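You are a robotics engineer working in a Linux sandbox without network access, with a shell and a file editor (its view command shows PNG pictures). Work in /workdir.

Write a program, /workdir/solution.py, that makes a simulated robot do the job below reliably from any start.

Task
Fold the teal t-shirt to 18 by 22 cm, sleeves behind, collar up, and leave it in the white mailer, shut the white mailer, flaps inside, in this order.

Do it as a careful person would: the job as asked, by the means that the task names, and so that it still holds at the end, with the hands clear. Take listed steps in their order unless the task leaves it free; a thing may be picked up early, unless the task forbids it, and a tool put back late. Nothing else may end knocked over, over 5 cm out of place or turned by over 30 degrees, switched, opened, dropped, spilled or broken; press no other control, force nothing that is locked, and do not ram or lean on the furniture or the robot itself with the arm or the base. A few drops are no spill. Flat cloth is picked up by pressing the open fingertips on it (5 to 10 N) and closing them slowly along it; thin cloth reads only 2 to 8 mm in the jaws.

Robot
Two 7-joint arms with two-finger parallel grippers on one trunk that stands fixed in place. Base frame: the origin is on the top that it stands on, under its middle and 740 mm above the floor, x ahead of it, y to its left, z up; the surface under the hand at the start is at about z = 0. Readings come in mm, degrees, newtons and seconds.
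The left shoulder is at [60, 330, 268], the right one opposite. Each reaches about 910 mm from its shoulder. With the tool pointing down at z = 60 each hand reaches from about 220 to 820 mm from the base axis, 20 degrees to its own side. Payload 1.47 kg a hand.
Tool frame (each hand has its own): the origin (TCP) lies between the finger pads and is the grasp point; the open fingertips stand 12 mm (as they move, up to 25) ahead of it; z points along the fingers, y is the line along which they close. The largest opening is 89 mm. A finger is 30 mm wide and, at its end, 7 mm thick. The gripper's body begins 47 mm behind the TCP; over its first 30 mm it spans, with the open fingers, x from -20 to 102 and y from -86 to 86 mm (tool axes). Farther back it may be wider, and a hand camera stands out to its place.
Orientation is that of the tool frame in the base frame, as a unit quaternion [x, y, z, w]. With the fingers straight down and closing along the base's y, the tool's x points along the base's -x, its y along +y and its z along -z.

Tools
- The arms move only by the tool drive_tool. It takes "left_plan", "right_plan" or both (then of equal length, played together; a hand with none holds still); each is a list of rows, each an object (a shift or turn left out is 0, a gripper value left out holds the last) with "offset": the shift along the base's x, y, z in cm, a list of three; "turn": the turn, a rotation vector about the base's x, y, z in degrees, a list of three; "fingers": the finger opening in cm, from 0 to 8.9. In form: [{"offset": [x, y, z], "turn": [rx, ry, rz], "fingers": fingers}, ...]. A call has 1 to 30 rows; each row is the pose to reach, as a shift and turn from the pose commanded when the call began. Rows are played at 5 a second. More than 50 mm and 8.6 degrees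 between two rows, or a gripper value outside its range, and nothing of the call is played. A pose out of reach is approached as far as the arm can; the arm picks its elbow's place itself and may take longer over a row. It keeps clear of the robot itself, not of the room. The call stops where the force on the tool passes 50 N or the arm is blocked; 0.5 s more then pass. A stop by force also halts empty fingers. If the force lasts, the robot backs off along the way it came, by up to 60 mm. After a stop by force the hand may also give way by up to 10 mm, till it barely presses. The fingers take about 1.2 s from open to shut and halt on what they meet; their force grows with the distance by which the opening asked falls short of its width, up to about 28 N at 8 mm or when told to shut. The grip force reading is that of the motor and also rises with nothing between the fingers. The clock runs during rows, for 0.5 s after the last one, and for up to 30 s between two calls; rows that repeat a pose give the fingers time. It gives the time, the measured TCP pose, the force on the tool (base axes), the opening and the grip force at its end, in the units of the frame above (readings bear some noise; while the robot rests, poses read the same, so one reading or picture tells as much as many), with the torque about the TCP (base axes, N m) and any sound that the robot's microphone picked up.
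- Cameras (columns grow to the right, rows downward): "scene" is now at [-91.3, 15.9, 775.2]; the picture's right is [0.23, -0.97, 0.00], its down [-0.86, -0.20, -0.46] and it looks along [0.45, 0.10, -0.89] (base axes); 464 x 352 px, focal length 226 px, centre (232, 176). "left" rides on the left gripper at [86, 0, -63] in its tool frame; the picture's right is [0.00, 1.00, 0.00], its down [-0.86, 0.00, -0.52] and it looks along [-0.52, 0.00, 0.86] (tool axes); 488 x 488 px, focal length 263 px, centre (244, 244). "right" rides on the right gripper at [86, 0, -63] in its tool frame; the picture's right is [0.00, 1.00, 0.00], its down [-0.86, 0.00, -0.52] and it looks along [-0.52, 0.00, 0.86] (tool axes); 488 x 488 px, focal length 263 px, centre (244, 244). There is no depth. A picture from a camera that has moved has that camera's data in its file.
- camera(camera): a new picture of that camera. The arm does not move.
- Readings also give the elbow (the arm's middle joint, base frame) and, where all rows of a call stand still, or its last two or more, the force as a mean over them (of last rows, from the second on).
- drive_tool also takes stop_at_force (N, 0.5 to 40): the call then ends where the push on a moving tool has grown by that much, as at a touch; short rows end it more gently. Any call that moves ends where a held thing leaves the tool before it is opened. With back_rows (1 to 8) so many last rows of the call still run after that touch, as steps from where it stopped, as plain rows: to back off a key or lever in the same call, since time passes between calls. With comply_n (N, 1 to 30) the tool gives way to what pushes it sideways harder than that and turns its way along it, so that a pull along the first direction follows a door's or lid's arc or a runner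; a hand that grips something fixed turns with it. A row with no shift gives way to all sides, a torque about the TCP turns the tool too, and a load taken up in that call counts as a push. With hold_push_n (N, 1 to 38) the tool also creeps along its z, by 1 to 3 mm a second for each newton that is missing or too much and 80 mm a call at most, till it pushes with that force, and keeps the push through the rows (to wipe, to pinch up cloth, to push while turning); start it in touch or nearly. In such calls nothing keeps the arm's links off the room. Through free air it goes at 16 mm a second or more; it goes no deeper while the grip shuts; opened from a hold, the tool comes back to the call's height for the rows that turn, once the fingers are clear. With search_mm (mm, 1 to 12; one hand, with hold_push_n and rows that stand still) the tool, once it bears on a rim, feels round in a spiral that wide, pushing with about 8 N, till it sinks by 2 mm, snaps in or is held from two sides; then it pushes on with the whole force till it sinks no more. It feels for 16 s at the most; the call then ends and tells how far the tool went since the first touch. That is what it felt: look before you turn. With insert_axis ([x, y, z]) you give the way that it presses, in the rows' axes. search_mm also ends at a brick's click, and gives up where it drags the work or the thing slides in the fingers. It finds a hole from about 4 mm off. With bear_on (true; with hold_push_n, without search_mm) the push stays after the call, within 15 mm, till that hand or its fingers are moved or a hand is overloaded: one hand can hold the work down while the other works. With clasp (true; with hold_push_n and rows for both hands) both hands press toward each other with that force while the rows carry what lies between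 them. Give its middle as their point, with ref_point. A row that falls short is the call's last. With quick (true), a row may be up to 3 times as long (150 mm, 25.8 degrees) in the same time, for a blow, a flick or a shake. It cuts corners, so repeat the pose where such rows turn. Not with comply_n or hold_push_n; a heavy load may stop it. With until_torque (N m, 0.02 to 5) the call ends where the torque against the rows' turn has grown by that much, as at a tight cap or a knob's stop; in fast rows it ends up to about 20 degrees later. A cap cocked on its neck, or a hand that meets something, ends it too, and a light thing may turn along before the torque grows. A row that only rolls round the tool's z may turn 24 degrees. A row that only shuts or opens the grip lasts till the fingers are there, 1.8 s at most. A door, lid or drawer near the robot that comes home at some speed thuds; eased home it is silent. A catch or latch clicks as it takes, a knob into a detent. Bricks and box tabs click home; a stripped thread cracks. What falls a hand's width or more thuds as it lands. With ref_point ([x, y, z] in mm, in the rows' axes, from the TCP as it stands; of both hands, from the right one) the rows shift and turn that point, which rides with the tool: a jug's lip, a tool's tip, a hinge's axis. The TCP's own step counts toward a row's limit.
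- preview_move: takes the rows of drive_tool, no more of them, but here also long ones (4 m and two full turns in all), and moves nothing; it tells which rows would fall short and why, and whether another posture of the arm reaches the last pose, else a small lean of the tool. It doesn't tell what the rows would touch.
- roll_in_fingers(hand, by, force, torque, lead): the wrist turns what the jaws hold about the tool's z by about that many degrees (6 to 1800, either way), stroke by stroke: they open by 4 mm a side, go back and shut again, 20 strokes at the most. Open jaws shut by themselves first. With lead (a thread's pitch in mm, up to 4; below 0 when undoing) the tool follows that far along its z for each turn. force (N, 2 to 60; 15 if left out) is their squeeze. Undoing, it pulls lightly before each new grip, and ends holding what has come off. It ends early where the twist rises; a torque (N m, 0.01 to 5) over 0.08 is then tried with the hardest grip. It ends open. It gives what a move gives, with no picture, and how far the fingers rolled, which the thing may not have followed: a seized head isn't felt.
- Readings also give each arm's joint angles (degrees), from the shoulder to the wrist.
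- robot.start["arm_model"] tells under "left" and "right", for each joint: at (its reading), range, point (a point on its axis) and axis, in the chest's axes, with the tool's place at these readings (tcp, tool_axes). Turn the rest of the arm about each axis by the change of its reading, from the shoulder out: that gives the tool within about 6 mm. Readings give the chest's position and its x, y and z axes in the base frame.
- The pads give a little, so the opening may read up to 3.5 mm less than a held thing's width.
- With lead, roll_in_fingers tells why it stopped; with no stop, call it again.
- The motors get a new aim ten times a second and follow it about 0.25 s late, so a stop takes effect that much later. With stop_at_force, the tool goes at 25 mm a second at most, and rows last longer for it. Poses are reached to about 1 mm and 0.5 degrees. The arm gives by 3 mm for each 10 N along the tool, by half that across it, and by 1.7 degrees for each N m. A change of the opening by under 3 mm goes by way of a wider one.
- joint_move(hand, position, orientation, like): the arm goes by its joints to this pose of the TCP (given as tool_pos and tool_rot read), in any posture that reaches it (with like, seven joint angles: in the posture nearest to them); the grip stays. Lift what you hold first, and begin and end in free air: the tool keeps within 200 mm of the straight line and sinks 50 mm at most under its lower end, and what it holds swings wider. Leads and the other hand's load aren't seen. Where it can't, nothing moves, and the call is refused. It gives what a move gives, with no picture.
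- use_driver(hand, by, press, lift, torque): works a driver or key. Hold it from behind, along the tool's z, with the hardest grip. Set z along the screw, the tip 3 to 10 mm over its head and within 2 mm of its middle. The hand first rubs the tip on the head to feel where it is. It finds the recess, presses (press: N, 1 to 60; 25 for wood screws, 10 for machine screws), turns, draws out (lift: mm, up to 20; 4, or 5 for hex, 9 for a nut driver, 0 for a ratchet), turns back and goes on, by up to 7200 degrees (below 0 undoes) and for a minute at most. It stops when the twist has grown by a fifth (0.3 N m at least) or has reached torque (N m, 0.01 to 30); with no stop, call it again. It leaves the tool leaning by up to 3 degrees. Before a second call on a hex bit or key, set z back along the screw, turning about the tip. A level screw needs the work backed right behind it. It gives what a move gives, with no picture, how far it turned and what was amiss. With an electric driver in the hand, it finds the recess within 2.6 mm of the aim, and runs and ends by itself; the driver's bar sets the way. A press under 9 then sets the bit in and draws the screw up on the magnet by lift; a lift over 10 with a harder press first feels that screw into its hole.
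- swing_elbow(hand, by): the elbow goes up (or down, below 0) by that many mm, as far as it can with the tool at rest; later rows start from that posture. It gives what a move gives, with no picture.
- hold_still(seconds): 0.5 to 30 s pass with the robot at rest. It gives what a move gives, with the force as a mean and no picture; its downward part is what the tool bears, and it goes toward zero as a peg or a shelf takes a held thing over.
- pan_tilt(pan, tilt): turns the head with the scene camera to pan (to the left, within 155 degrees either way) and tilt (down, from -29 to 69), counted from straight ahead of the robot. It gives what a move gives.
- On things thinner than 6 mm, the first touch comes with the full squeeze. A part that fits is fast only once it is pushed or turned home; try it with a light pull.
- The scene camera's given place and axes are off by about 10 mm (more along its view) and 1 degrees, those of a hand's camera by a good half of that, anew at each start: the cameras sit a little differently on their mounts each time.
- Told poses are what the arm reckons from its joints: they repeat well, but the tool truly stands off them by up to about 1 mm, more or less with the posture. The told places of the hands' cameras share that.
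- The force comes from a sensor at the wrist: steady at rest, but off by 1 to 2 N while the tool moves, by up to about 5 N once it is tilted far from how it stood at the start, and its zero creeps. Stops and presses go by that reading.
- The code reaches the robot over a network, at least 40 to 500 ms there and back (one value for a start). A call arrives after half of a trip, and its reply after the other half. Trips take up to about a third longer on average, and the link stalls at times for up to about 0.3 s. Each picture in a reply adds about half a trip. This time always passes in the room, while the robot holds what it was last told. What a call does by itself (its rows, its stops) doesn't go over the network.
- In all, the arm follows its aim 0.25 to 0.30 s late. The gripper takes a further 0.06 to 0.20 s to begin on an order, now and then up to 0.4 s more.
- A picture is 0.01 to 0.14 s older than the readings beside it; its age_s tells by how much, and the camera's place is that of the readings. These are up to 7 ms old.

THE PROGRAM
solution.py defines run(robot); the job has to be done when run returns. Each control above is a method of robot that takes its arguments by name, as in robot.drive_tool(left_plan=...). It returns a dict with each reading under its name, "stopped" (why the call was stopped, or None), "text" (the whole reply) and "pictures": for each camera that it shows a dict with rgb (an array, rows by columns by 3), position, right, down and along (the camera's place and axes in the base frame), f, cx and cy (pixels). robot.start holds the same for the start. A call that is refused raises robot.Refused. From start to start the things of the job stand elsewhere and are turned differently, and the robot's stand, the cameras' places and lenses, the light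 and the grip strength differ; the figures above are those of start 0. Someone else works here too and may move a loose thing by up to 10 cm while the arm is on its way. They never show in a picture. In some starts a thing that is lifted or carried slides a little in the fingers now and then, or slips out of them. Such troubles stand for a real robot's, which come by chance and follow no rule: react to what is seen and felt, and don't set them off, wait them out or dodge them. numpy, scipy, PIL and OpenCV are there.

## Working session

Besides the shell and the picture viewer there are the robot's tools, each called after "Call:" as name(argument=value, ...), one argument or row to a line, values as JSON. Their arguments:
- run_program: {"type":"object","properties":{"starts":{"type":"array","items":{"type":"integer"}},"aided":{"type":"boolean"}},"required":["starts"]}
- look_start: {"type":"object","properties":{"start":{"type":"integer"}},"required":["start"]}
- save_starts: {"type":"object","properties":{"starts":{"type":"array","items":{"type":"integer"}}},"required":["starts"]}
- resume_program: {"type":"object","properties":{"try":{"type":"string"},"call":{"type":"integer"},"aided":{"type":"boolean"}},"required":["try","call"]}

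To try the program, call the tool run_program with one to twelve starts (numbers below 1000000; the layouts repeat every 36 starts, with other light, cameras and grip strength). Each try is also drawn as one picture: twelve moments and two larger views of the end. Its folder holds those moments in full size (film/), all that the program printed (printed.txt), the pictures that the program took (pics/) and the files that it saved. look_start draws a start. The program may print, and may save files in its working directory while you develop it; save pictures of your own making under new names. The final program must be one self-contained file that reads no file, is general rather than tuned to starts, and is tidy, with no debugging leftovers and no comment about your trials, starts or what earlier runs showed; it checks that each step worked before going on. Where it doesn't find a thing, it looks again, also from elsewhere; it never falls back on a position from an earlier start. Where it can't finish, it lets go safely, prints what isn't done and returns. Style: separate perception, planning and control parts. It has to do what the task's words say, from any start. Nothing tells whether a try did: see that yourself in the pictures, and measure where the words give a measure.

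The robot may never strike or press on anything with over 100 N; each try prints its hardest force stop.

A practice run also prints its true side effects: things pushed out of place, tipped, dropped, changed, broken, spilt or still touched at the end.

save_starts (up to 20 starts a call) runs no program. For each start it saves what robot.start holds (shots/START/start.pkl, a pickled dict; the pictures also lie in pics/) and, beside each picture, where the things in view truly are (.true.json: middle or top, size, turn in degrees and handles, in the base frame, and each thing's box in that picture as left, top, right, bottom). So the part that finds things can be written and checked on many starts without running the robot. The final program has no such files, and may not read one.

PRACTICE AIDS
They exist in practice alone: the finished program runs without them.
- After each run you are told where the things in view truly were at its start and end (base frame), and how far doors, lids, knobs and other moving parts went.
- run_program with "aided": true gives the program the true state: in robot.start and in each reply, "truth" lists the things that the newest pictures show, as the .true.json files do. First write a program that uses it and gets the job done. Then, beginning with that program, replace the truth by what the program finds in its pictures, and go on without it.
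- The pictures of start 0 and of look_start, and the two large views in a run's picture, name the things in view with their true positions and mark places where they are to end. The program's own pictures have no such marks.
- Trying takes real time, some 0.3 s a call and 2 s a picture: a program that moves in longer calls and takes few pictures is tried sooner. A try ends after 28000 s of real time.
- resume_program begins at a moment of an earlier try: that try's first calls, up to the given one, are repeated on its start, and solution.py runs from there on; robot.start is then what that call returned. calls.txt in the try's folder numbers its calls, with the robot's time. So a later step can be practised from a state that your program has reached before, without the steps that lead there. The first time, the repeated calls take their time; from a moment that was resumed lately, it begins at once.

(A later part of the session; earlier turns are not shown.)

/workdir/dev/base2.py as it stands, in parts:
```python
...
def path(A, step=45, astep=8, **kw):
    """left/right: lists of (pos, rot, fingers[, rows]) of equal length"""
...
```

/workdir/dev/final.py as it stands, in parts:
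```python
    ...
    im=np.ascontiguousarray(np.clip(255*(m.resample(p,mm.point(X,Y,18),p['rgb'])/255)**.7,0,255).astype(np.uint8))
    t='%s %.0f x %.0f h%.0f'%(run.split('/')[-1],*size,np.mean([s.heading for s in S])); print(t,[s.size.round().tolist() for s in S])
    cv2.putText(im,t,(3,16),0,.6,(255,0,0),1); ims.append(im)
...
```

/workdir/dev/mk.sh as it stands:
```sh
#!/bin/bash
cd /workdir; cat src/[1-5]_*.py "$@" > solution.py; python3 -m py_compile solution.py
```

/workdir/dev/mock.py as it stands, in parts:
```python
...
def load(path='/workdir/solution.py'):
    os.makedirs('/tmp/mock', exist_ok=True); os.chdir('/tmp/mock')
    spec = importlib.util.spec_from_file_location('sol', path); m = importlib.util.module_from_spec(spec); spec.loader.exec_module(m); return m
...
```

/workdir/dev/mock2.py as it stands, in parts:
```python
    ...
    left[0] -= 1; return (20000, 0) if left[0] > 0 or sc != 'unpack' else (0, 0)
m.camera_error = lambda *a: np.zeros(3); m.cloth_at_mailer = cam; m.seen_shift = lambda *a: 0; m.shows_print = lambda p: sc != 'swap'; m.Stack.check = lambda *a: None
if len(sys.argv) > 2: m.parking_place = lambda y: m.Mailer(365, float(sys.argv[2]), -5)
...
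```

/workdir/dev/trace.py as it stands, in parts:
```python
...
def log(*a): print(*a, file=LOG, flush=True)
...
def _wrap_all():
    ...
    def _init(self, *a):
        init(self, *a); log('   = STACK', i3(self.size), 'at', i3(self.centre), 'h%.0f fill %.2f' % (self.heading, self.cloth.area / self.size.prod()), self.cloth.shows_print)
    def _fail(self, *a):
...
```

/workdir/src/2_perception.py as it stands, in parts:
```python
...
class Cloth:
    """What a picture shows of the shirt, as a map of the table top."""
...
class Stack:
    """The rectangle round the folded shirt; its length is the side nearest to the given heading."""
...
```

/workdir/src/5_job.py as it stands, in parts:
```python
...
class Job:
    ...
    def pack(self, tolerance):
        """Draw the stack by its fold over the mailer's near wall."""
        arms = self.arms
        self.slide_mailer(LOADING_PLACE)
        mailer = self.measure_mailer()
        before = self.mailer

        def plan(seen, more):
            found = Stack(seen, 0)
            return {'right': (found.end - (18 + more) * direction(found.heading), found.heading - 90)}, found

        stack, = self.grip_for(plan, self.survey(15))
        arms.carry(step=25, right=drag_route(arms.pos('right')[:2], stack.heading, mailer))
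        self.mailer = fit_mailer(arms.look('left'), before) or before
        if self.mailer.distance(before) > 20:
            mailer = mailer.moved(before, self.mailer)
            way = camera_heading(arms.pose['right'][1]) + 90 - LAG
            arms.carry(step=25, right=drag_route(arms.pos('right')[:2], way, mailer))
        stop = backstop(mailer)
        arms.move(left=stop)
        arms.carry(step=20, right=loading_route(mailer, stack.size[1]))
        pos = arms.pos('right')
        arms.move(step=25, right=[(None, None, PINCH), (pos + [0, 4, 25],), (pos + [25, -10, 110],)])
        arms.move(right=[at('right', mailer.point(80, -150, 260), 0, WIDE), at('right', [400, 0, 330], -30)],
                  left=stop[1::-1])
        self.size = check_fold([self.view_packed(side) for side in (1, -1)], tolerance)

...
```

```bash
cd /workdir; sed -i 's/for side in (1, -1)\], tolerance)/for side in (-1, 1)], tolerance)/' src/5_job.py; grep -n "view_packed" src/5_job.py
sed -i 's/m.Stack.check = lambda \*a: None/m.check_fold = lambda *a: (0, 0)/' dev/mock2.py
sed -i "s/'at', i3(self.centre), 'h%.0f fill %.2f' % (self.heading, self.cloth.area \/ self.size.prod()), self.cloth.shows_print/'h%.0f fill %.2f' % (self.heading, self.filled)/" dev/trace.py
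sed -i "s/print(t,\[s.size.round().tolist() for s in S\])/print(t,[s.size.round().tolist() for s in S],'filled %.2f'%np.mean([s.filled for s in S]))/" dev/final.py
dev/mk.sh; python3 dev/final.py pics/m.png 4 runs/025_* runs/024_*; python3 - <<'E'
import sys,re,glob,pickle,numpy as np
sys.path.insert(0,'/workdir'); from solution import *
for run in sorted(glob.glob('/workdir/runs/02[45]_*')):
    for l in open(run+'/log.txt'):
        g=re.match(r'PIC (\d+) right survey',l)
        if g: last=int(g.group(1))
        if 'STACK' in l:
            s=Stack(Cloth(pickle.load(open(glob.glob('%s/p%02d_*'%(run,last))[0],'rb'))['pic'],15),0); print(run[-12:],s.size.round(),'%.2f'%s.filled); break
E
for sc in plain swap; do python3 dev/mock2.py 0 433 $sc 2>&1 | grep -v "^--" | cut -c1-150 | tail -12; done
```

```text
271:        self.size = check_fold([self.view_packed(side) for side in (-1, 1)], tolerance)
273:    def view_packed(self, side):
025_start123456 194 x 214 h97 [[195.0, 211.0], [193.0, 217.0]] filled 0.96
025_start314159 183 x 224 h95 [[182.0, 217.0], [184.0, 231.0]] filled 0.97
025_start36 173 x 232 h86 [[172.0, 227.0], [173.0, 238.0]] filled 0.95
025_start38 202 x 217 h85 [[205.0, 208.0], [199.0, 226.0]] filled 0.92
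025_start39 227 x 207 h92 [[229.0, 204.0], [225.0, 209.0]] filled 0.93
025_start41 186 x 211 h84 [[185.0, 212.0], [188.0, 210.0]] filled 0.95
025_start500010 170 x 230 h89 [[170.0, 222.0], [170.0, 238.0]] filled 0.96
025_start777777 181 x 229 h93 [[182.0, 221.0], [181.0, 237.0]] filled 0.97
024_start1 177 x 208 h84 [[176.0, 205.0], [177.0, 210.0]] filled 0.93
024_start4 199 x 209 h81 [[198.0, 208.0], [201.0, 211.0]] filled 0.94
024_start6 168 x 210 h85 [[168.0, 209.0], [168.0, 212.0]] filled 0.97
024_start7 189 x 222 h83 [[187.0, 222.0], [191.0, 223.0]] filled 0.93
s/024_start1 [166. 190.] 0.95
s/024_start4 [181. 198.] 0.93
s/024_start6 [153. 191.] 0.97
s/024_start7 [185. 203.] 0.93
_start123456 [179. 195.] 0.95
_start314159 [182. 220.] 0.95
/025_start36 [167. 216.] 0.97
/025_start38 [202. 212.] 0.92
/025_start39 [188. 200.] 0.94
/025_start41 [176. 202.] 0.95
_start500010 [174. 230.] 0.98
_start777777 [180. 220.] 0.97
t125 row 5/12 arms gap 33 j7/j7 [308.  56. 165.] [297. -60. 154.]
t128 row 0/5 arms gap 33 j7/j7 [468.  40.  46.] [442. -74.  46.]
t133 row 15/20 arms gap 32 j7/j7 [369.  46.  86.] [358. -69.  86.]
t138 row 0/1 arms gap 32 j7/j7 [369.  46.  24.] [358. -69.  24.]
t139 row 10/30 arms gap 32 j7/j7 [370.  46. 255.] [363. -69. 255.]
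t146 row 0/1 arms gap 32 j7/j7 [444.  46.  42.] [444. -70.  42.]
t147 row 0/5 arms gap 32 j7/j7 [444.  46.  42.] [444. -70.  42.]
jm right [ 44.   1.  -0.  87.   0.  92. 114.] []
t221 row 4/5 lid gap -22 right cam [425. 365. 380.] [241. 188. 200.]
t252 left [285. 260. 259.] err0 elbow[-76. 320. 533.] q[ -0. -37.  11. 142.   8.  89.  97.]
The shirt lies in the shut mailer, folded to 0 by 0 mm.
time 293
t123 row 14/20 arms gap 32 j7/j7 [369.  46. 123.] [358. -69. 124.]
t128 row 0/1 arms gap 32 j7/j7 [369.  46.  23.] [358. -69.  24.]
t129 row 10/30 arms gap 32 j7/j7 [370.  46. 255.] [363. -69. 255.]
t129 left [272.  46. 285.] err0 elbow[-77. 292. 530.] q[ -1. -35.  43. 130.  23.  79. 121.]
t129 left [265.  46. 205.] err0 elbow[-75. 289. 530.] q[ -1. -34.  49. 141.  28.  66. 121.]
t136 row 0/1 arms gap 32 j7/j7 [444.  46.  42.] [444. -70.  42.]
t136 row 1/5 arms gap 32 j7/j7 [449.  46.  42.] [449. -70.  42.]
jm left [ 13. -21.   0. 123.   0.  78.  73.] []
t175 row 21/24 lid gap 12 left upper [351. 524.  50.] [351.  85.  36.]
t210 row 3/5 lid gap -22 right cam [425. 365. 380.] [241. 188. 200.]
The shirt lies in the shut mailer, folded to 0 by 0 mm.
time 283
```

```bash
cd /workdir; dev/mk.sh; cp solution.py dev/solution_030.py; grep -c "trace\|pickle" solution.py
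```

```text
0
```

Call:
run_program(
  starts=[72,37,74,75,40,9,43,17,25,1000,54321,888888],
)

```text
start 72: the program ran to its end; ended at 341 s after 135 calls; force stops 0; side effects: none; picture: runs/030_start72/film.png
truly, at the start (base frame, mm): white mailer inside top [284.0, 312.0, 3.0], turned 81.0 degrees; teal t-shirt middle [178.0, -54.0, 26.0], its own corners (two of the hem, then the upper outer ends) [[160.0, -46.0, 1.0], [194.0, -105.0, 1.0], [216.0, -141.0, 5.0], [112.0, 19.0, 1.0]], the middle of its top edge [178.0, -169.0, 1.0], 24% lying open; white mailer middle [288.0, 311.0, 2.0], turned 81.0 degrees; white mailer right lid wing middle [201.0, 482.0, 180.0], turned to -0.0 degrees (shut 90.0, open 0.0); white mailer tuck flap middle [176.0, 330.0, 310.0], turned to 0.0 degrees (shut 90.0, open 0.0); white mailer right wall top middle [311.0, 449.0, 60.0], turned to 89.6 degrees (shut 90.0, open 0.0); white mailer left wall top middle [265.0, 173.0, 60.0], turned to 89.6 degrees (shut 90.0, open 0.0); white mailer lid middle [176.0, 330.0, 172.0], turned to -0.0 degrees (shut 90.0, open 0.0); white mailer left lid wing middle [150.0, 178.0, 180.0], turned to -0.0 degrees (shut 90.0, open 0.0); white mailer right outer wall middle [312.0, 453.0, 31.0], turned to 89.5 degrees (shut 90.0, open 0.0); white mailer right inner wall middle [310.0, 445.0, 31.0], turned to 89.7 degrees (shut 90.0, open 0.0); white mailer left outer wall middle [265.0, 169.0, 31.0], turned to 89.5 degrees (shut 90.0, open 0.0); white mailer left inner wall middle [266.0, 176.0, 31.0], turned to 89.7 degrees (shut 90.0, open 0.0); white mailer front wall middle [401.0, 292.0, 30.0], turned to 90.0 degrees (shut 90.0, open 0.0); white mailer back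 wall middle [176.0, 330.0, 31.0], turned to 90.0 degrees (shut 90.0, open 0.0); pencil tin middle [345.0, 710.0, 8.0], turned 86.0 degrees
truly, at the end (base frame, mm): white mailer left wall top middle [361.0, 196.0, 60.0], turned to 90.4 degrees (shut 90.0, open 0.0); white mailer left outer wall middle [361.0, 193.0, 31.0], turned to 89.6 degrees (shut 90.0, open 0.0); white mailer left lid wing middle [367.0, 204.0, 34.0], turned to 88.3 degrees (shut 90.0, open 0.0); white mailer left inner wall middle [360.0, 200.0, 31.0], turned to 89.5 degrees (shut 90.0, open 0.0); white mailer lid middle [355.0, 336.0, 57.0], turned to 90.4 degrees (shut 90.0, open 0.0); white mailer tuck flap middle [461.0, 340.0, 29.0], turned to 103.3 degrees (shut 90.0, open 0.0); white mailer front wall middle [470.0, 340.0, 30.0], turned to 89.4 degrees (shut 90.0, open 0.0); white mailer back wall middle [242.0, 332.0, 31.0], turned to 91.1 degrees (shut 90.0, open 0.0); white mailer right wall top middle [351.0, 476.0, 60.0], turned to 89.6 degrees (shut 90.0, open 0.0); white mailer right lid wing middle [358.0, 468.0, 34.0], turned to 90.4 degrees (shut 90.0, open 0.0); white mailer right inner wall middle [351.0, 473.0, 31.0], turned to 89.7 degrees (shut 90.0, open 0.0); white mailer right outer wall middle [351.0, 480.0, 31.0], turned to 89.5 degrees (shut 90.0, open 0.0)
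truly, parts that move: white mailer right lid wing turns from 90 (shut) to 0 (open) degrees: -0 at the start, -0 to 172 on the way, 90.4 at the end; white mailer tuck flap turns from 90 (shut) to 0 (open) degrees: 0 at the start, 0 to 172 on the way, 103.3 at the end; white mailer right wall top turns from 90 (shut) to 0 (open) degrees: 89.6 at the start, 89.6 to 89.6 on the way, 89.6 at the end; white mailer left wall top turns from 90 (shut) to 0 (open) degrees: 89.6 at the start, 89.6 to 90.4 on the way, 90.4 at the end; white mailer lid turns from 90 (shut) to 0 (open) degrees: -0 at the start, -0.7 to 90.5 on the way, 90.4 at the end; white mailer left lid wing turns from 90 (shut) to 0 (open) degrees: -0 at the start, -0.8 to 95.3 on the way, 88.3 at the end; white mailer right outer wall turns from 90 (shut) to 0 (open) degrees: 89.5 at the start, 89.5 to 89.5 on the way, 89.5 at the end; white mailer right inner wall turns from 90 (shut) to 0 (open) degrees: 89.7 at the start, 89.7 to 89.7 on the way, 89.7 at the end
The shirt lies in the shut mailer, folded to 179 by 215 mm.

start 37: the program ran to its end; ended at 471 s after 164 calls; force stops 0; side effects: none; picture: runs/030_start37/film.png
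truly, at the start (base frame, mm): white mailer inside top [305.0, 398.0, 3.0], turned 86.0 degrees; teal t-shirt middle [178.0, -54.0, 26.0], its own corners (two of the hem, then the upper outer ends) [[160.0, -46.0, 1.0], [194.0, -105.0, 1.0], [216.0, -141.0, 5.0], [112.0, 19.0, 1.0]], the middle of its top edge [178.0, -169.0, 1.0], 24% lying open; white mailer middle [309.0, 398.0, 2.0], turned 86.0 degrees; white mailer tuck flap middle [195.0, 406.0, 310.0], turned to 0.0 degrees (shut 90.0, open 0.0); white mailer lid middle [195.0, 406.0, 172.0], turned to -0.0 degrees (shut 90.0, open 0.0); white mailer right lid wing middle [206.0, 559.0, 180.0], turned to -0.0 degrees (shut 90.0, open 0.0); white mailer left lid wing middle [185.0, 252.0, 180.0], turned to -0.0 degrees (shut 90.0, open 0.0); white mailer right wall top middle [318.0, 538.0, 60.0], turned to 89.6 degrees (shut 90.0, open 0.0); white mailer front wall middle [423.0, 390.0, 30.0], turned to 90.0 degrees (shut 90.0, open 0.0); white mailer left wall top middle [300.0, 258.0, 60.0], turned to 89.6 degrees (shut 90.0, open 0.0); white mailer right inner wall middle [318.0, 534.0, 31.0], turned to 89.7 degrees (shut 90.0, open 0.0); white mailer right outer wall middle [319.0, 541.0, 31.0], turned to 89.5 degrees (shut 90.0, open 0.0); white mailer left inner wall middle [300.0, 262.0, 31.0], turned to 89.7 degrees (shut 90.0, open 0.0); white mailer left outer wall middle [300.0, 255.0, 31.0], turned to 89.5 degrees (shut 90.0, open 0.0); white mailer back wall middle [195.0, 406.0, 31.0], turned to 90.0 degrees (shut 90.0, open 0.0); pencil tin middle [345.0, 710.0, 8.0], turned 86.0 degrees
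truly, at the end (base frame, mm): white mailer left wall top middle [355.0, 195.0, 60.0], turned to 89.9 degrees (shut 90.0, open 0.0); white mailer left outer wall middle [355.0, 192.0, 31.0], turned to 89.5 degrees (shut 90.0, open 0.0); white mailer left lid wing middle [362.0, 203.0, 34.0], turned to 88.7 degrees (shut 90.0, open 0.0); white mailer left inner wall middle [355.0, 199.0, 31.0], turned to 89.6 degrees (shut 90.0, open 0.0); white mailer lid middle [353.0, 336.0, 57.0], turned to 90.4 degrees (shut 90.0, open 0.0); white mailer tuck flap middle [459.0, 337.0, 29.0], turned to 103.3 degrees (shut 90.0, open 0.0); white mailer front wall middle [468.0, 337.0, 30.0], turned to 89.4 degrees (shut 90.0, open 0.0); white mailer back wall middle [240.0, 334.0, 31.0], turned to 91.1 degrees (shut 90.0, open 0.0); white mailer right wall top middle [352.0, 476.0, 60.0], turned to 89.6 degrees (shut 90.0, open 0.0); white mailer right lid wing middle [359.0, 467.0, 34.0], turned to 90.8 degrees (shut 90.0, open 0.0); white mailer right inner wall middle [352.0, 472.0, 31.0], turned to 89.7 degrees (shut 90.0, open 0.0); white mailer right outer wall middle [352.0, 479.0, 31.0], turned to 89.5 degrees (shut 90.0, open 0.0)
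truly, parts that move: white mailer tuck flap turns from 90 (shut) to 0 (open) degrees: 0 at the start, 0 to 172 on the way, 103.3 at the end; white mailer lid turns from 90 (shut) to 0 (open) degrees: -0 at the start, -0.7 to 90.4 on the way, 90.4 at the end; white mailer right lid wing turns from 90 (shut) to 0 (open) degrees: -0 at the start, -0 to 172 on the way, 90.8 at the end; white mailer left lid wing turns from 90 (shut) to 0 (open) degrees: -0 at the start, -0.5 to 99.6 on the way, 88.7 at the end; white mailer right wall top turns from 90 (shut) to 0 (open) degrees: 89.6 at the start, 89.6 to 89.6 on the way, 89.6 at the end; white mailer front wall turns from 90 (shut) to 0 (open) degrees: 90 at the start, 89.4 to 90 on the way, 89.4 at the end; white mailer left wall top turns from 90 (shut) to 0 (open) degrees: 89.6 at the start, 89.6 to 89.9 on the way, 89.9 at the end; white mailer right inner wall turns from 90 (shut) to 0 (open) degrees: 89.7 at the start, 89.7 to 89.7 on the way, 89.7 at the end
The shirt lies in the shut mailer, folded to 166 by 205 mm.

start 74: the program ran to its end; ended at 357 s after 134 calls; force stops 0; side effects: none; picture: runs/030_start74/film.png
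truly, at the start (base frame, mm): white mailer inside top [352.0, 318.0, 3.0], turned 85.0 degrees; teal t-shirt middle [178.0, -54.0, 26.0], its own corners (two of the hem, then the upper outer ends) [[160.0, -46.0, 1.0], [194.0, -105.0, 1.0], [216.0, -141.0, 5.0], [112.0, 19.0, 1.0]], the middle of its top edge [178.0, -169.0, 1.0], 24% lying open; white mailer middle [356.0, 318.0, 2.0], turned 85.0 degrees; white mailer right lid wing middle [257.0, 482.0, 180.0], turned to -0.0 degrees (shut 90.0, open 0.0); white mailer tuck flap middle [242.0, 329.0, 310.0], turned to 0.0 degrees (shut 90.0, open 0.0); white mailer right wall top middle [369.0, 458.0, 60.0], turned to 89.6 degrees (shut 90.0, open 0.0); white mailer lid middle [242.0, 329.0, 172.0], turned to -0.0 degrees (shut 90.0, open 0.0); white mailer right outer wall middle [369.0, 461.0, 31.0], turned to 89.5 degrees (shut 90.0, open 0.0); white mailer front wall middle [470.0, 307.0, 30.0], turned to 90.0 degrees (shut 90.0, open 0.0); white mailer back wall middle [242.0, 329.0, 31.0], turned to 90.0 degrees (shut 90.0, open 0.0); pencil tin middle [345.0, 710.0, 8.0], turned 86.0 degrees; white mailer left lid wing middle [228.0, 175.0, 180.0], turned to -0.0 degrees (shut 90.0, open 0.0); cable box middle [265.0, 710.0, 9.0], turned 90.0 degrees; white mailer left wall top middle [343.0, 178.0, 60.0], turned to 89.6 degrees (shut 90.0, open 0.0); white mailer left inner wall middle [343.0, 182.0, 31.0], turned to 89.7 degrees (shut 90.0, open 0.0)
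truly, at the end (base frame, mm): white mailer left wall top middle [358.0, 198.0, 60.0], turned to 90.1 degrees (shut 90.0, open 0.0); white mailer left outer wall middle [358.0, 194.0, 31.0], turned to 89.5 degrees (shut 90.0, open 0.0); white mailer left lid wing middle [365.0, 205.0, 34.0], turned to 88.7 degrees (shut 90.0, open 0.0); white mailer left inner wall middle [358.0, 201.0, 31.0], turned to 89.5 degrees (shut 90.0, open 0.0); white mailer lid middle [355.0, 338.0, 57.0], turned to 90.4 degrees (shut 90.0, open 0.0); white mailer tuck flap middle [461.0, 339.0, 29.0], turned to 103.3 degrees (shut 90.0, open 0.0); white mailer front wall middle [470.0, 339.0, 30.0], turned to 89.6 degrees (shut 90.0, open 0.0); white mailer back wall middle [242.0, 336.0, 31.0], turned to 91.1 degrees (shut 90.0, open 0.0); white mailer right wall top middle [354.0, 478.0, 60.0], turned to 89.6 degrees (shut 90.0, open 0.0); white mailer right lid wing middle [361.0, 470.0, 34.0], turned to 90.7 degrees (shut 90.0, open 0.0); white mailer right inner wall middle [354.0, 474.0, 31.0], turned to 89.7 degrees (shut 90.0, open 0.0); white mailer right outer wall middle [354.0, 481.0, 31.0], turned to 89.5 degrees (shut 90.0, open 0.0)
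truly, parts that move: white mailer right lid wing turns from 90 (shut) to 0 (open) degrees: -0 at the start, -0.4 to 172 on the way, 90.7 at the end; white mailer tuck flap turns from 90 (shut) to 0 (open) degrees: 0 at the start, 0 to 172 on the way, 103.3 at the end; white mailer right wall top turns from 90 (shut) to 0 (open) degrees: 89.6 at the start, 89.6 to 89.6 on the way, 89.6 at the end; white mailer lid turns from 90 (shut) to 0 (open) degrees: -0 at the start, -0.7 to 90.4 on the way, 90.4 at the end; white mailer right outer wall turns from 90 (shut) to 0 (open) degrees: 89.5 at the start, 89.5 to 89.5 on the way, 89.5 at the end; white mailer front wall turns from 90 (shut) to 0 (open) degrees: 90 at the start, 89.6 to 90 on the way, 89.6 at the end; white mailer back wall turns from 90 (shut) to 0 (open) degrees: 90 at the start, 89.9 to 91.1 on the way, 91.1 at the end; white mailer left lid wing turns from 90 (shut) to 0 (open) degrees: -0 at the start, -0.9 to 95.6 on the way, 88.7 at the end
The shirt lies in the shut mailer, folded to 173 by 217 mm.

start 75: the program ran to its end; ended at 597 s after 228 calls; force stops 0; side effects: none; picture: runs/030_start75/film.png
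truly, at the start (base frame, mm): white mailer inside top [361.0, 335.0, 3.0], turned 91.0 degrees; teal t-shirt middle [178.0, -54.0, 26.0], its own corners (two of the hem, then the upper outer ends) [[160.0, -46.0, 1.0], [194.0, -105.0, 1.0], [216.0, -141.0, 5.0], [112.0, 19.0, 1.0]], the middle of its top edge [178.0, -169.0, 1.0], 24% lying open; white mailer middle [365.0, 335.0, 2.0], turned 91.0 degrees; white mailer tuck flap middle [249.0, 334.0, 310.0], turned to -0.0 degrees (shut 90.0, open 0.0); white mailer right lid wing middle [249.0, 488.0, 180.0], turned to -0.0 degrees (shut 90.0, open 0.0); white mailer lid middle [250.0, 334.0, 172.0], turned to -0.4 degrees (shut 90.0, open 0.0); white mailer right wall top middle [364.0, 475.0, 60.0], turned to 89.6 degrees (shut 90.0, open 0.0); white mailer left lid wing middle [252.0, 180.0, 180.0], turned to -0.0 degrees (shut 90.0, open 0.0); white mailer right inner wall middle [364.0, 471.0, 31.0], turned to 89.7 degrees (shut 90.0, open 0.0); white mailer right outer wall middle [364.0, 478.0, 31.0], turned to 89.5 degrees (shut 90.0, open 0.0); white mailer back wall middle [251.0, 334.0, 31.0], turned to 90.0 degrees (shut 90.0, open 0.0); white mailer front wall middle [479.0, 336.0, 30.0], turned to 90.0 degrees (shut 90.0, open 0.0); white mailer left wall top middle [366.0, 195.0, 60.0], turned to 89.6 degrees (shut 90.0, open 0.0); white mailer left inner wall middle [366.0, 199.0, 31.0], turned to 89.7 degrees (shut 90.0, open 0.0); white mailer left outer wall middle [366.0, 191.0, 31.0], turned to 89.5 degrees (shut 90.0, open 0.0); white mailer left back ear middle [305.0, 194.0, 29.0], turned to 89.8 degrees (shut 90.0, open 0.0)
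truly, at the end (base frame, mm): white mailer inside top [351.0, 329.0, 3.0], turned 90.0 degrees; teal t-shirt middle [351.0, 336.0, 16.0], its own corners (two of the hem, then the upper outer ends) [[353.0, 225.0, 11.0], [320.0, 233.0, 8.0], [363.0, 291.0, 23.0], [291.0, 311.0, 13.0]], the middle of its top edge [355.0, 228.0, 14.0], 24% lying open; white mailer middle [355.0, 329.0, 2.0], turned 90.0 degrees; white mailer tuck flap middle [237.0, 329.0, 310.0], turned to -0.0 degrees (shut 90.0, open 0.0); white mailer left lid wing middle [239.0, 174.0, 180.0], turned to -0.0 degrees (shut 90.0, open 0.0); white mailer lid middle [239.0, 329.0, 172.0], turned to -0.5 degrees (shut 90.0, open 0.0); white mailer left wall top middle [355.0, 188.0, 60.0], turned to 89.6 degrees (shut 90.0, open 0.0)
truly, parts that move: white mailer tuck flap turns from 90 (shut) to 0 (open) degrees: -0 at the start, -0 to -0 on the way, -0 at the end; white mailer right lid wing turns from 90 (shut) to 0 (open) degrees: -0 at the start, -0 to -0 on the way, -0 at the end; white mailer lid turns from 90 (shut) to 0 (open) degrees: -0.4 at the start, -0.8 to -0.3 on the way, -0.5 at the end; white mailer right wall top turns from 90 (shut) to 0 (open) degrees: 89.6 at the start, 89.6 to 89.6 on the way, 89.6 at the end; white mailer left lid wing turns from 90 (shut) to 0 (open) degrees: -0 at the start, -0 to -0 on the way, -0 at the end; white mailer right inner wall turns from 90 (shut) to 0 (open) degrees: 89.7 at the start, 89.7 to 89.7 on the way, 89.7 at the end; white mailer right outer wall turns from 90 (shut) to 0 (open) degrees: 89.5 at the start, 89.5 to 89.5 on the way, 89.5 at the end; white mailer back wall turns from 90 (shut) to 0 (open) degrees: 90 at the start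, 89.8 to 90 on the way, 89.8 at the end
Folding anew, as the place of the mailer is not clear
Not done: shut the mailer (the place of the mailer is not clear).

start 40: the program ran to its end; ended at 678 s after 244 calls; force stops 0; side effects: none; picture: runs/030_start40/film.png
truly, at the start (base frame, mm): white mailer inside top [341.0, 451.0, 3.0], turned 82.0 degrees; teal t-shirt middle [178.0, -54.0, 26.0], its own corners (two of the hem, then the upper outer ends) [[160.0, -46.0, 1.0], [194.0, -105.0, 1.0], [216.0, -141.0, 5.0], [112.0, 19.0, 1.0]], the middle of its top edge [178.0, -169.0, 1.0], 24% lying open; white mailer middle [345.0, 451.0, 2.0], turned 82.0 degrees; white mailer tuck flap middle [232.0, 467.0, 310.0], turned to 0.0 degrees (shut 90.0, open 0.0); white mailer lid middle [232.0, 467.0, 172.0], turned to -0.0 degrees (shut 90.0, open 0.0); white mailer right lid wing middle [254.0, 619.0, 180.0], turned to -0.0 degrees (shut 90.0, open 0.0); white mailer left lid wing middle [211.0, 314.0, 180.0], turned to -0.0 degrees (shut 90.0, open 0.0); white mailer right wall top middle [365.0, 590.0, 60.0], turned to 89.6 degrees (shut 90.0, open 0.0); white mailer front wall middle [458.0, 435.0, 30.0], turned to 90.0 degrees (shut 90.0, open 0.0); white mailer left wall top middle [326.0, 312.0, 60.0], turned to 89.6 degrees (shut 90.0, open 0.0); white mailer right inner wall middle [364.0, 586.0, 31.0], turned to 89.7 degrees (shut 90.0, open 0.0); white mailer right outer wall middle [365.0, 593.0, 31.0], turned to 89.5 degrees (shut 90.0, open 0.0); white mailer left inner wall middle [326.0, 316.0, 31.0], turned to 89.7 degrees (shut 90.0, open 0.0); white mailer left outer wall middle [325.0, 309.0, 31.0], turned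 to 89.5 degrees (shut 90.0, open 0.0); white mailer back wall middle [232.0, 467.0, 31.0], turned to 90.0 degrees (shut 90.0, open 0.0); pencil tin middle [345.0, 710.0, 8.0], turned 86.0 degrees
truly, at the end (base frame, mm): white mailer left wall top middle [360.0, 204.0, 60.0], turned to 89.9 degrees (shut 90.0, open 0.0); white mailer left outer wall middle [360.0, 201.0, 31.0], turned to 89.5 degrees (shut 90.0, open 0.0); white mailer left lid wing middle [367.0, 212.0, 34.0], turned to 88.8 degrees (shut 90.0, open 0.0); white mailer left inner wall middle [360.0, 208.0, 31.0], turned to 89.6 degrees (shut 90.0, open 0.0); white mailer lid middle [355.0, 344.0, 57.0], turned to 90.4 degrees (shut 90.0, open 0.0); white mailer tuck flap middle [461.0, 348.0, 29.0], turned to 103.3 degrees (shut 90.0, open 0.0); white mailer front wall middle [470.0, 348.0, 30.0], turned to 89.5 degrees (shut 90.0, open 0.0); white mailer back wall middle [242.0, 341.0, 31.0], turned to 91.1 degrees (shut 90.0, open 0.0); white mailer right wall top middle [352.0, 485.0, 60.0], turned to 89.6 degrees (shut 90.0, open 0.0); white mailer right lid wing middle [359.0, 477.0, 34.0], turned to 89.9 degrees (shut 90.0, open 0.0); white mailer right inner wall middle [352.0, 481.0, 31.0], turned to 89.7 degrees (shut 90.0, open 0.0); white mailer right outer wall middle [351.0, 488.0, 31.0], turned to 89.5 degrees (shut 90.0, open 0.0)
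truly, parts that move: white mailer tuck flap turns from 90 (shut) to 0 (open) degrees: 0 at the start, 0 to 172 on the way, 103.3 at the end; white mailer lid turns from 90 (shut) to 0 (open) degrees: -0 at the start, -0.8 to 90.4 on the way, 90.4 at the end; white mailer right lid wing turns from 90 (shut) to 0 (open) degrees: -0 at the start, -0.5 to 172 on the way, 89.9 at the end; white mailer left lid wing turns from 90 (shut) to 0 (open) degrees: -0 at the start, -0.7 to 98 on the way, 88.8 at the end; white mailer right wall top turns from 90 (shut) to 0 (open) degrees: 89.6 at the start, 89.6 to 89.6 on the way, 89.6 at the end; white mailer front wall turns from 90 (shut) to 0 (open) degrees: 90 at the start, 89.5 to 90 on the way, 89.5 at the end; white mailer left wall top turns from 90 (shut) to 0 (open) degrees: 89.6 at the start, 89.6 to 89.9 on the way, 89.9 at the end; white mailer right inner wall turns from 90 (shut) to 0 (open) degrees: 89.7 at the start, 89.7 to 89.7 on the way, 89.7 at the end
Folding anew, as the shirt measures 154 by 205 mm
The shirt lies in the shut mailer, folded to 186 by 209 mm.

start 9: the program ran to its end; ended at 574 s after 225 calls; force stops 0; side effects: return box flap is still touched; picture: runs/030_start9/film.png
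truly, at the start (base frame, mm): white mailer inside top [316.0, 330.0, 3.0], turned 90.0 degrees; teal t-shirt middle [178.0, -104.0, 26.0], its own corners (two of the hem, then the upper outer ends) [[160.0, -96.0, 1.0], [194.0, -155.0, 1.0], [216.0, -191.0, 5.0], [112.0, -31.0, 1.0]], the middle of its top edge [178.0, -219.0, 1.0], 24% lying open; white mailer middle [320.0, 330.0, 2.0], turned 90.0 degrees; white mailer right lid wing middle [206.0, 484.0, 180.0], turned to -0.0 degrees (shut 90.0, open 0.0); white mailer tuck flap middle [206.0, 330.0, 310.0], turned to 0.0 degrees (shut 90.0, open 0.0); white mailer lid middle [206.0, 330.0, 172.0], turned to -0.0 degrees (shut 90.0, open 0.0); white mailer right wall top middle [320.0, 470.0, 60.0], turned to 89.6 degrees (shut 90.0, open 0.0); white mailer right inner wall middle [320.0, 466.0, 31.0], turned to 89.7 degrees (shut 90.0, open 0.0); white mailer right outer wall middle [320.0, 473.0, 31.0], turned to 89.5 degrees (shut 90.0, open 0.0); white mailer back wall middle [206.0, 330.0, 31.0], turned to 90.0 degrees (shut 90.0, open 0.0); white mailer front wall middle [434.0, 330.0, 30.0], turned to 90.0 degrees (shut 90.0, open 0.0); white mailer left lid wing middle [206.0, 176.0, 180.0], turned to -0.0 degrees (shut 90.0, open 0.0); white mailer left wall top middle [320.0, 190.0, 60.0], turned to 89.6 degrees (shut 90.0, open 0.0); pencil tin middle [345.0, 660.0, 8.0], turned 86.0 degrees; cable box middle [265.0, 660.0, 9.0], turned 90.0 degrees; white mailer left inner wall middle [320.0, 194.0, 31.0], turned to 89.7 degrees (shut 90.0, open 0.0)
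truly, at the end (base frame, mm): white mailer inside top [363.0, 426.0, 3.0], turned 86.0 degrees; teal t-shirt middle [315.0, -88.0, 27.0], its own corners (two of the hem, then the upper outer ends) [[406.0, -97.0, 2.0], [292.0, -110.0, 2.0], [334.0, -101.0, 59.0], [362.0, -122.0, 1.0]], the middle of its top edge [386.0, -160.0, 24.0], 21% lying open; white mailer middle [367.0, 425.0, 2.0], turned 86.0 degrees; white mailer left lid wing middle [252.0, 279.0, 180.0], turned to -0.0 degrees (shut 90.0, open 0.0); white mailer left wall top middle [357.0, 286.0, 60.0], turned to 89.6 degrees (shut 90.0, open 0.0); white mailer left outer wall middle [357.0, 282.0, 31.0], turned to 89.5 degrees (shut 90.0, open 0.0); white mailer left inner wall middle [357.0, 289.0, 31.0], turned to 89.7 degrees (shut 90.0, open 0.0)
truly, parts that move: white mailer right lid wing turns from 90 (shut) to 0 (open) degrees: -0 at the start, -0 to -0 on the way, -0 at the end; white mailer tuck flap turns from 90 (shut) to 0 (open) degrees: 0 at the start, 0 to 0 on the way, -0 at the end; white mailer lid turns from 90 (shut) to 0 (open) degrees: -0 at the start, -0.8 to -0 on the way, -0.6 at the end; white mailer right wall top turns from 90 (shut) to 0 (open) degrees: 89.6 at the start, 89.6 to 89.6 on the way, 89.6 at the end; white mailer right inner wall turns from 90 (shut) to 0 (open) degrees: 89.7 at the start, 89.7 to 89.7 on the way, 89.7 at the end; white mailer right outer wall turns from 90 (shut) to 0 (open) degrees: 89.5 at the start, 89.5 to 89.5 on the way, 89.5 at the end; white mailer back wall turns from 90 (shut) to 0 (open) degrees: 90 at the start, 89.8 to 90 on the way, 89.8 at the end; white mailer front wall turns from 90 (shut) to 0 (open) degrees: 90 at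 the start, 89.6 to 90 on the way, 89.6 at the end
Folding anew, as the shirt measures 198 by 211 mm
Folding anew, as the shirt measures 203 by 236 mm
Not done: fold the shirt, lay it in the mailer, shut the mailer (stopped in row 5 (left hand): the arm was blocked (upper arm on something outside); the commanded pose is now the measured one).

start 43: the program ran to its end; ended at 334 s after 135 calls; force stops 0; side effects: none; picture: runs/030_start43/film.png
truly, at the start (base frame, mm): white mailer inside top [316.0, 330.0, 3.0], turned 90.0 degrees; teal t-shirt middle [178.0, -104.0, 26.0], its own corners (two of the hem, then the upper outer ends) [[160.0, -96.0, 1.0], [194.0, -155.0, 1.0], [216.0, -191.0, 5.0], [112.0, -31.0, 1.0]], the middle of its top edge [178.0, -219.0, 1.0], 24% lying open; white mailer middle [320.0, 330.0, 2.0], turned 90.0 degrees; white mailer tuck flap middle [206.0, 330.0, 310.0], turned to 0.0 degrees (shut 90.0, open 0.0); white mailer right wall top middle [320.0, 470.0, 60.0], turned to 89.6 degrees (shut 90.0, open 0.0); white mailer left front ear middle [381.0, 190.0, 29.0], turned to 89.8 degrees (shut 90.0, open 0.0); white mailer left wall top middle [320.0, 190.0, 60.0], turned to 89.6 degrees (shut 90.0, open 0.0); white mailer right outer wall middle [320.0, 474.0, 31.0], turned to 89.5 degrees (shut 90.0, open 0.0); white mailer lid middle [206.0, 330.0, 172.0], turned to -0.0 degrees (shut 90.0, open 0.0); white mailer left outer wall middle [320.0, 186.0, 31.0], turned to 89.5 degrees (shut 90.0, open 0.0); white mailer left inner wall middle [320.0, 194.0, 31.0], turned to 89.7 degrees (shut 90.0, open 0.0); white mailer left lid wing middle [206.0, 176.0, 180.0], turned to -0.0 degrees (shut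 90.0, open 0.0); white mailer front wall middle [434.0, 330.0, 30.0], turned to 90.0 degrees (shut 90.0, open 0.0); pencil tin middle [345.0, 660.0, 8.0], turned 86.0 degrees; cable box middle [265.0, 660.0, 9.0], turned 90.0 degrees; white mailer back wall middle [206.0, 330.0, 31.0], turned to 90.0 degrees (shut 90.0, open 0.0)
truly, at the end (base frame, mm): white mailer left wall top middle [361.0, 197.0, 60.0], turned to 90.2 degrees (shut 90.0, open 0.0); white mailer left outer wall middle [361.0, 193.0, 31.0], turned to 89.6 degrees (shut 90.0, open 0.0); white mailer left lid wing middle [368.0, 204.0, 36.0], turned to 88.0 degrees (shut 90.0, open 0.0); white mailer left inner wall middle [361.0, 200.0, 31.0], turned to 89.9 degrees (shut 90.0, open 0.0); white mailer lid middle [355.0, 337.0, 58.0], turned to 89.5 degrees (shut 90.0, open 0.0); white mailer tuck flap middle [461.0, 341.0, 32.0], turned to 103.1 degrees (shut 90.0, open 0.0); white mailer front wall middle [470.0, 341.0, 30.0], turned to 89.6 degrees (shut 90.0, open 0.0); white mailer back wall middle [242.0, 332.0, 31.0], turned to 91.1 degrees (shut 90.0, open 0.0); white mailer right wall top middle [350.0, 477.0, 60.0], turned to 89.6 degrees (shut 90.0, open 0.0); white mailer right lid wing middle [358.0, 469.0, 36.0], turned to 89.9 degrees (shut 90.0, open 0.0); white mailer right inner wall middle [350.0, 473.0, 31.0], turned to 89.7 degrees (shut 90.0, open 0.0); white mailer right outer wall middle [350.0, 480.0, 31.0], turned to 89.5 degrees (shut 90.0, open 0.0)
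truly, parts that move: white mailer tuck flap turns from 90 (shut) to 0 (open) degrees: 0 at the start, 0 to 172 on the way, 103.1 at the end; white mailer right wall top turns from 90 (shut) to 0 (open) degrees: 89.6 at the start, 89.6 to 89.6 on the way, 89.6 at the end; white mailer left front ear turns from 90 (shut) to 0 (open) degrees: 89.8 at the start, 89.8 to 89.8 on the way, 89.8 at the end; white mailer left wall top turns from 90 (shut) to 0 (open) degrees: 89.6 at the start, 89.6 to 90.2 on the way, 90.2 at the end; white mailer right outer wall turns from 90 (shut) to 0 (open) degrees: 89.5 at the start, 89.5 to 89.5 on the way, 89.5 at the end; white mailer lid turns from 90 (shut) to 0 (open) degrees: -0 at the start, -0.7 to 89.9 on the way, 89.5 at the end; white mailer left outer wall turns from 90 (shut) to 0 (open) degrees: 89.5 at the start, 89.5 to 89.6 on the way, 89.6 at the end; white mailer left inner wall turns from 90 (shut) to 0 (open) degrees: 89.7 at the start, 89.7 to 89.9 on the way, 89.9 at the end
The shirt lies in the shut mailer, folded to 191 by 211 mm.

start 17: the program ran to its end; ended at 337 s after 134 calls; force stops 0; side effects: none; picture: runs/030_start17/film.png
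truly, at the start (base frame, mm): white mailer inside top [316.0, 380.0, 3.0], turned 90.0 degrees; teal t-shirt middle [178.0, -54.0, 26.0], its own corners (two of the hem, then the upper outer ends) [[160.0, -46.0, 1.0], [194.0, -105.0, 1.0], [216.0, -141.0, 5.0], [112.0, 19.0, 1.0]], the middle of its top edge [178.0, -169.0, 1.0], 24% lying open; white mailer middle [320.0, 380.0, 2.0], turned 90.0 degrees; white mailer tuck flap middle [206.0, 380.0, 310.0], turned to 0.0 degrees (shut 90.0, open 0.0); white mailer right wall top middle [320.0, 520.0, 60.0], turned to 89.6 degrees (shut 90.0, open 0.0); white mailer lid middle [206.0, 380.0, 172.0], turned to -0.0 degrees (shut 90.0, open 0.0); white mailer right inner wall middle [320.0, 516.0, 31.0], turned to 89.7 degrees (shut 90.0, open 0.0); white mailer right outer wall middle [320.0, 523.0, 31.0], turned to 89.5 degrees (shut 90.0, open 0.0); white mailer front wall middle [434.0, 380.0, 30.0], turned to 90.0 degrees (shut 90.0, open 0.0); white mailer back wall middle [206.0, 380.0, 31.0], turned to 90.0 degrees (shut 90.0, open 0.0); pencil tin middle [345.0, 710.0, 8.0], turned 86.0 degrees; white mailer left lid wing middle [206.0, 226.0, 180.0], turned to -0.0 degrees (shut 90.0, open 0.0); white mailer left wall top middle [320.0, 240.0, 60.0], turned to 89.6 degrees (shut 90.0, open 0.0); cable box middle [265.0, 710.0, 9.0], turned 90.0 degrees; white mailer left outer wall middle [320.0, 236.0, 31.0], turned to 89.5 degrees (shut 90.0, open 0.0); white mailer left inner wall middle [320.0, 244.0, 31.0], turned to 89.7 degrees (shut 90.0, open 0.0)
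truly, at the end (base frame, mm): white mailer left wall top middle [360.0, 200.0, 60.0], turned to 90.7 degrees (shut 90.0, open 0.0); white mailer left outer wall middle [360.0, 196.0, 31.0], turned to 89.6 degrees (shut 90.0, open 0.0); white mailer left lid wing middle [366.0, 207.0, 34.0], turned to 87.7 degrees (shut 90.0, open 0.0); white mailer left inner wall middle [360.0, 203.0, 31.0], turned to 89.7 degrees (shut 90.0, open 0.0); white mailer lid middle [356.0, 340.0, 57.0], turned to 90.4 degrees (shut 90.0, open 0.0); white mailer tuck flap middle [461.0, 343.0, 29.0], turned to 103.3 degrees (shut 90.0, open 0.0); white mailer front wall middle [470.0, 343.0, 30.0], turned to 89.5 degrees (shut 90.0, open 0.0); white mailer back wall middle [243.0, 337.0, 31.0], turned to 91.1 degrees (shut 90.0, open 0.0); white mailer right wall top middle [353.0, 480.0, 60.0], turned to 89.6 degrees (shut 90.0, open 0.0); white mailer right lid wing middle [360.0, 472.0, 34.0], turned to 90.3 degrees (shut 90.0, open 0.0); white mailer right inner wall middle [353.0, 476.0, 31.0], turned to 89.7 degrees (shut 90.0, open 0.0); white mailer right outer wall middle [352.0, 483.0, 31.0], turned to 89.5 degrees (shut 90.0, open 0.0)
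truly, parts that move: white mailer tuck flap turns from 90 (shut) to 0 (open) degrees: 0 at the start, 0 to 172 on the way, 103.3 at the end; white mailer right wall top turns from 90 (shut) to 0 (open) degrees: 89.6 at the start, 89.6 to 89.6 on the way, 89.6 at the end; white mailer lid turns from 90 (shut) to 0 (open) degrees: -0 at the start, -0.6 to 90.4 on the way, 90.4 at the end; white mailer right inner wall turns from 90 (shut) to 0 (open) degrees: 89.7 at the start, 89.7 to 89.7 on the way, 89.7 at the end; white mailer right outer wall turns from 90 (shut) to 0 (open) degrees: 89.5 at the start, 89.5 to 89.5 on the way, 89.5 at the end; white mailer front wall turns from 90 (shut) to 0 (open) degrees: 90 at the start, 89.5 to 90 on the way, 89.5 at the end; white mailer back wall turns from 90 (shut) to 0 (open) degrees: 90 at the start, 89.9 to 91.1 on the way, 91.1 at the end; white mailer left lid wing turns from 90 (shut) to 0 (open) degrees: -0 at the start, -0.6 to 92.8 on the way, 87.7 at the end
The shirt lies in the shut mailer, folded to 174 by 219 mm.

start 25: the program ran to its end; ended at 687 s after 251 calls; force stops 0; side effects: none; picture: runs/030_start25/film.png
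truly, at the start (base frame, mm): white mailer inside top [316.0, 380.0, 3.0], turned 90.0 degrees; teal t-shirt middle [178.0, -54.0, 26.0], its own corners (two of the hem, then the upper outer ends) [[160.0, -46.0, 1.0], [194.0, -105.0, 1.0], [216.0, -141.0, 5.0], [112.0, 19.0, 1.0]], the middle of its top edge [178.0, -169.0, 1.0], 24% lying open; white mailer middle [320.0, 380.0, 2.0], turned 90.0 degrees; white mailer right wall top middle [320.0, 520.0, 60.0], turned to 89.6 degrees (shut 90.0, open 0.0); white mailer tuck flap middle [206.0, 380.0, 310.0], turned to 0.0 degrees (shut 90.0, open 0.0); white mailer lid middle [206.0, 380.0, 172.0], turned to -0.0 degrees (shut 90.0, open 0.0); white mailer right inner wall middle [320.0, 516.0, 31.0], turned to 89.7 degrees (shut 90.0, open 0.0); white mailer right outer wall middle [320.0, 523.0, 31.0], turned to 89.5 degrees (shut 90.0, open 0.0); white mailer front wall middle [434.0, 380.0, 30.0], turned to 90.0 degrees (shut 90.0, open 0.0); white mailer back wall middle [206.0, 380.0, 31.0], turned to 90.0 degrees (shut 90.0, open 0.0); white mailer left wall top middle [320.0, 240.0, 60.0], turned to 89.6 degrees (shut 90.0, open 0.0); white mailer left lid wing middle [206.0, 226.0, 180.0], turned to -0.0 degrees (shut 90.0, open 0.0); white mailer left front ear middle [381.0, 240.0, 29.0], turned to 89.8 degrees (shut 90.0, open 0.0); pencil tin middle [345.0, 710.0, 8.0], turned 86.0 degrees; white mailer left inner wall middle [320.0, 244.0, 31.0], turned to 89.7 degrees (shut 90.0, open 0.0); white mailer left outer wall middle [320.0, 236.0, 31.0], turned to 89.5 degrees (shut 90.0, open 0.0)
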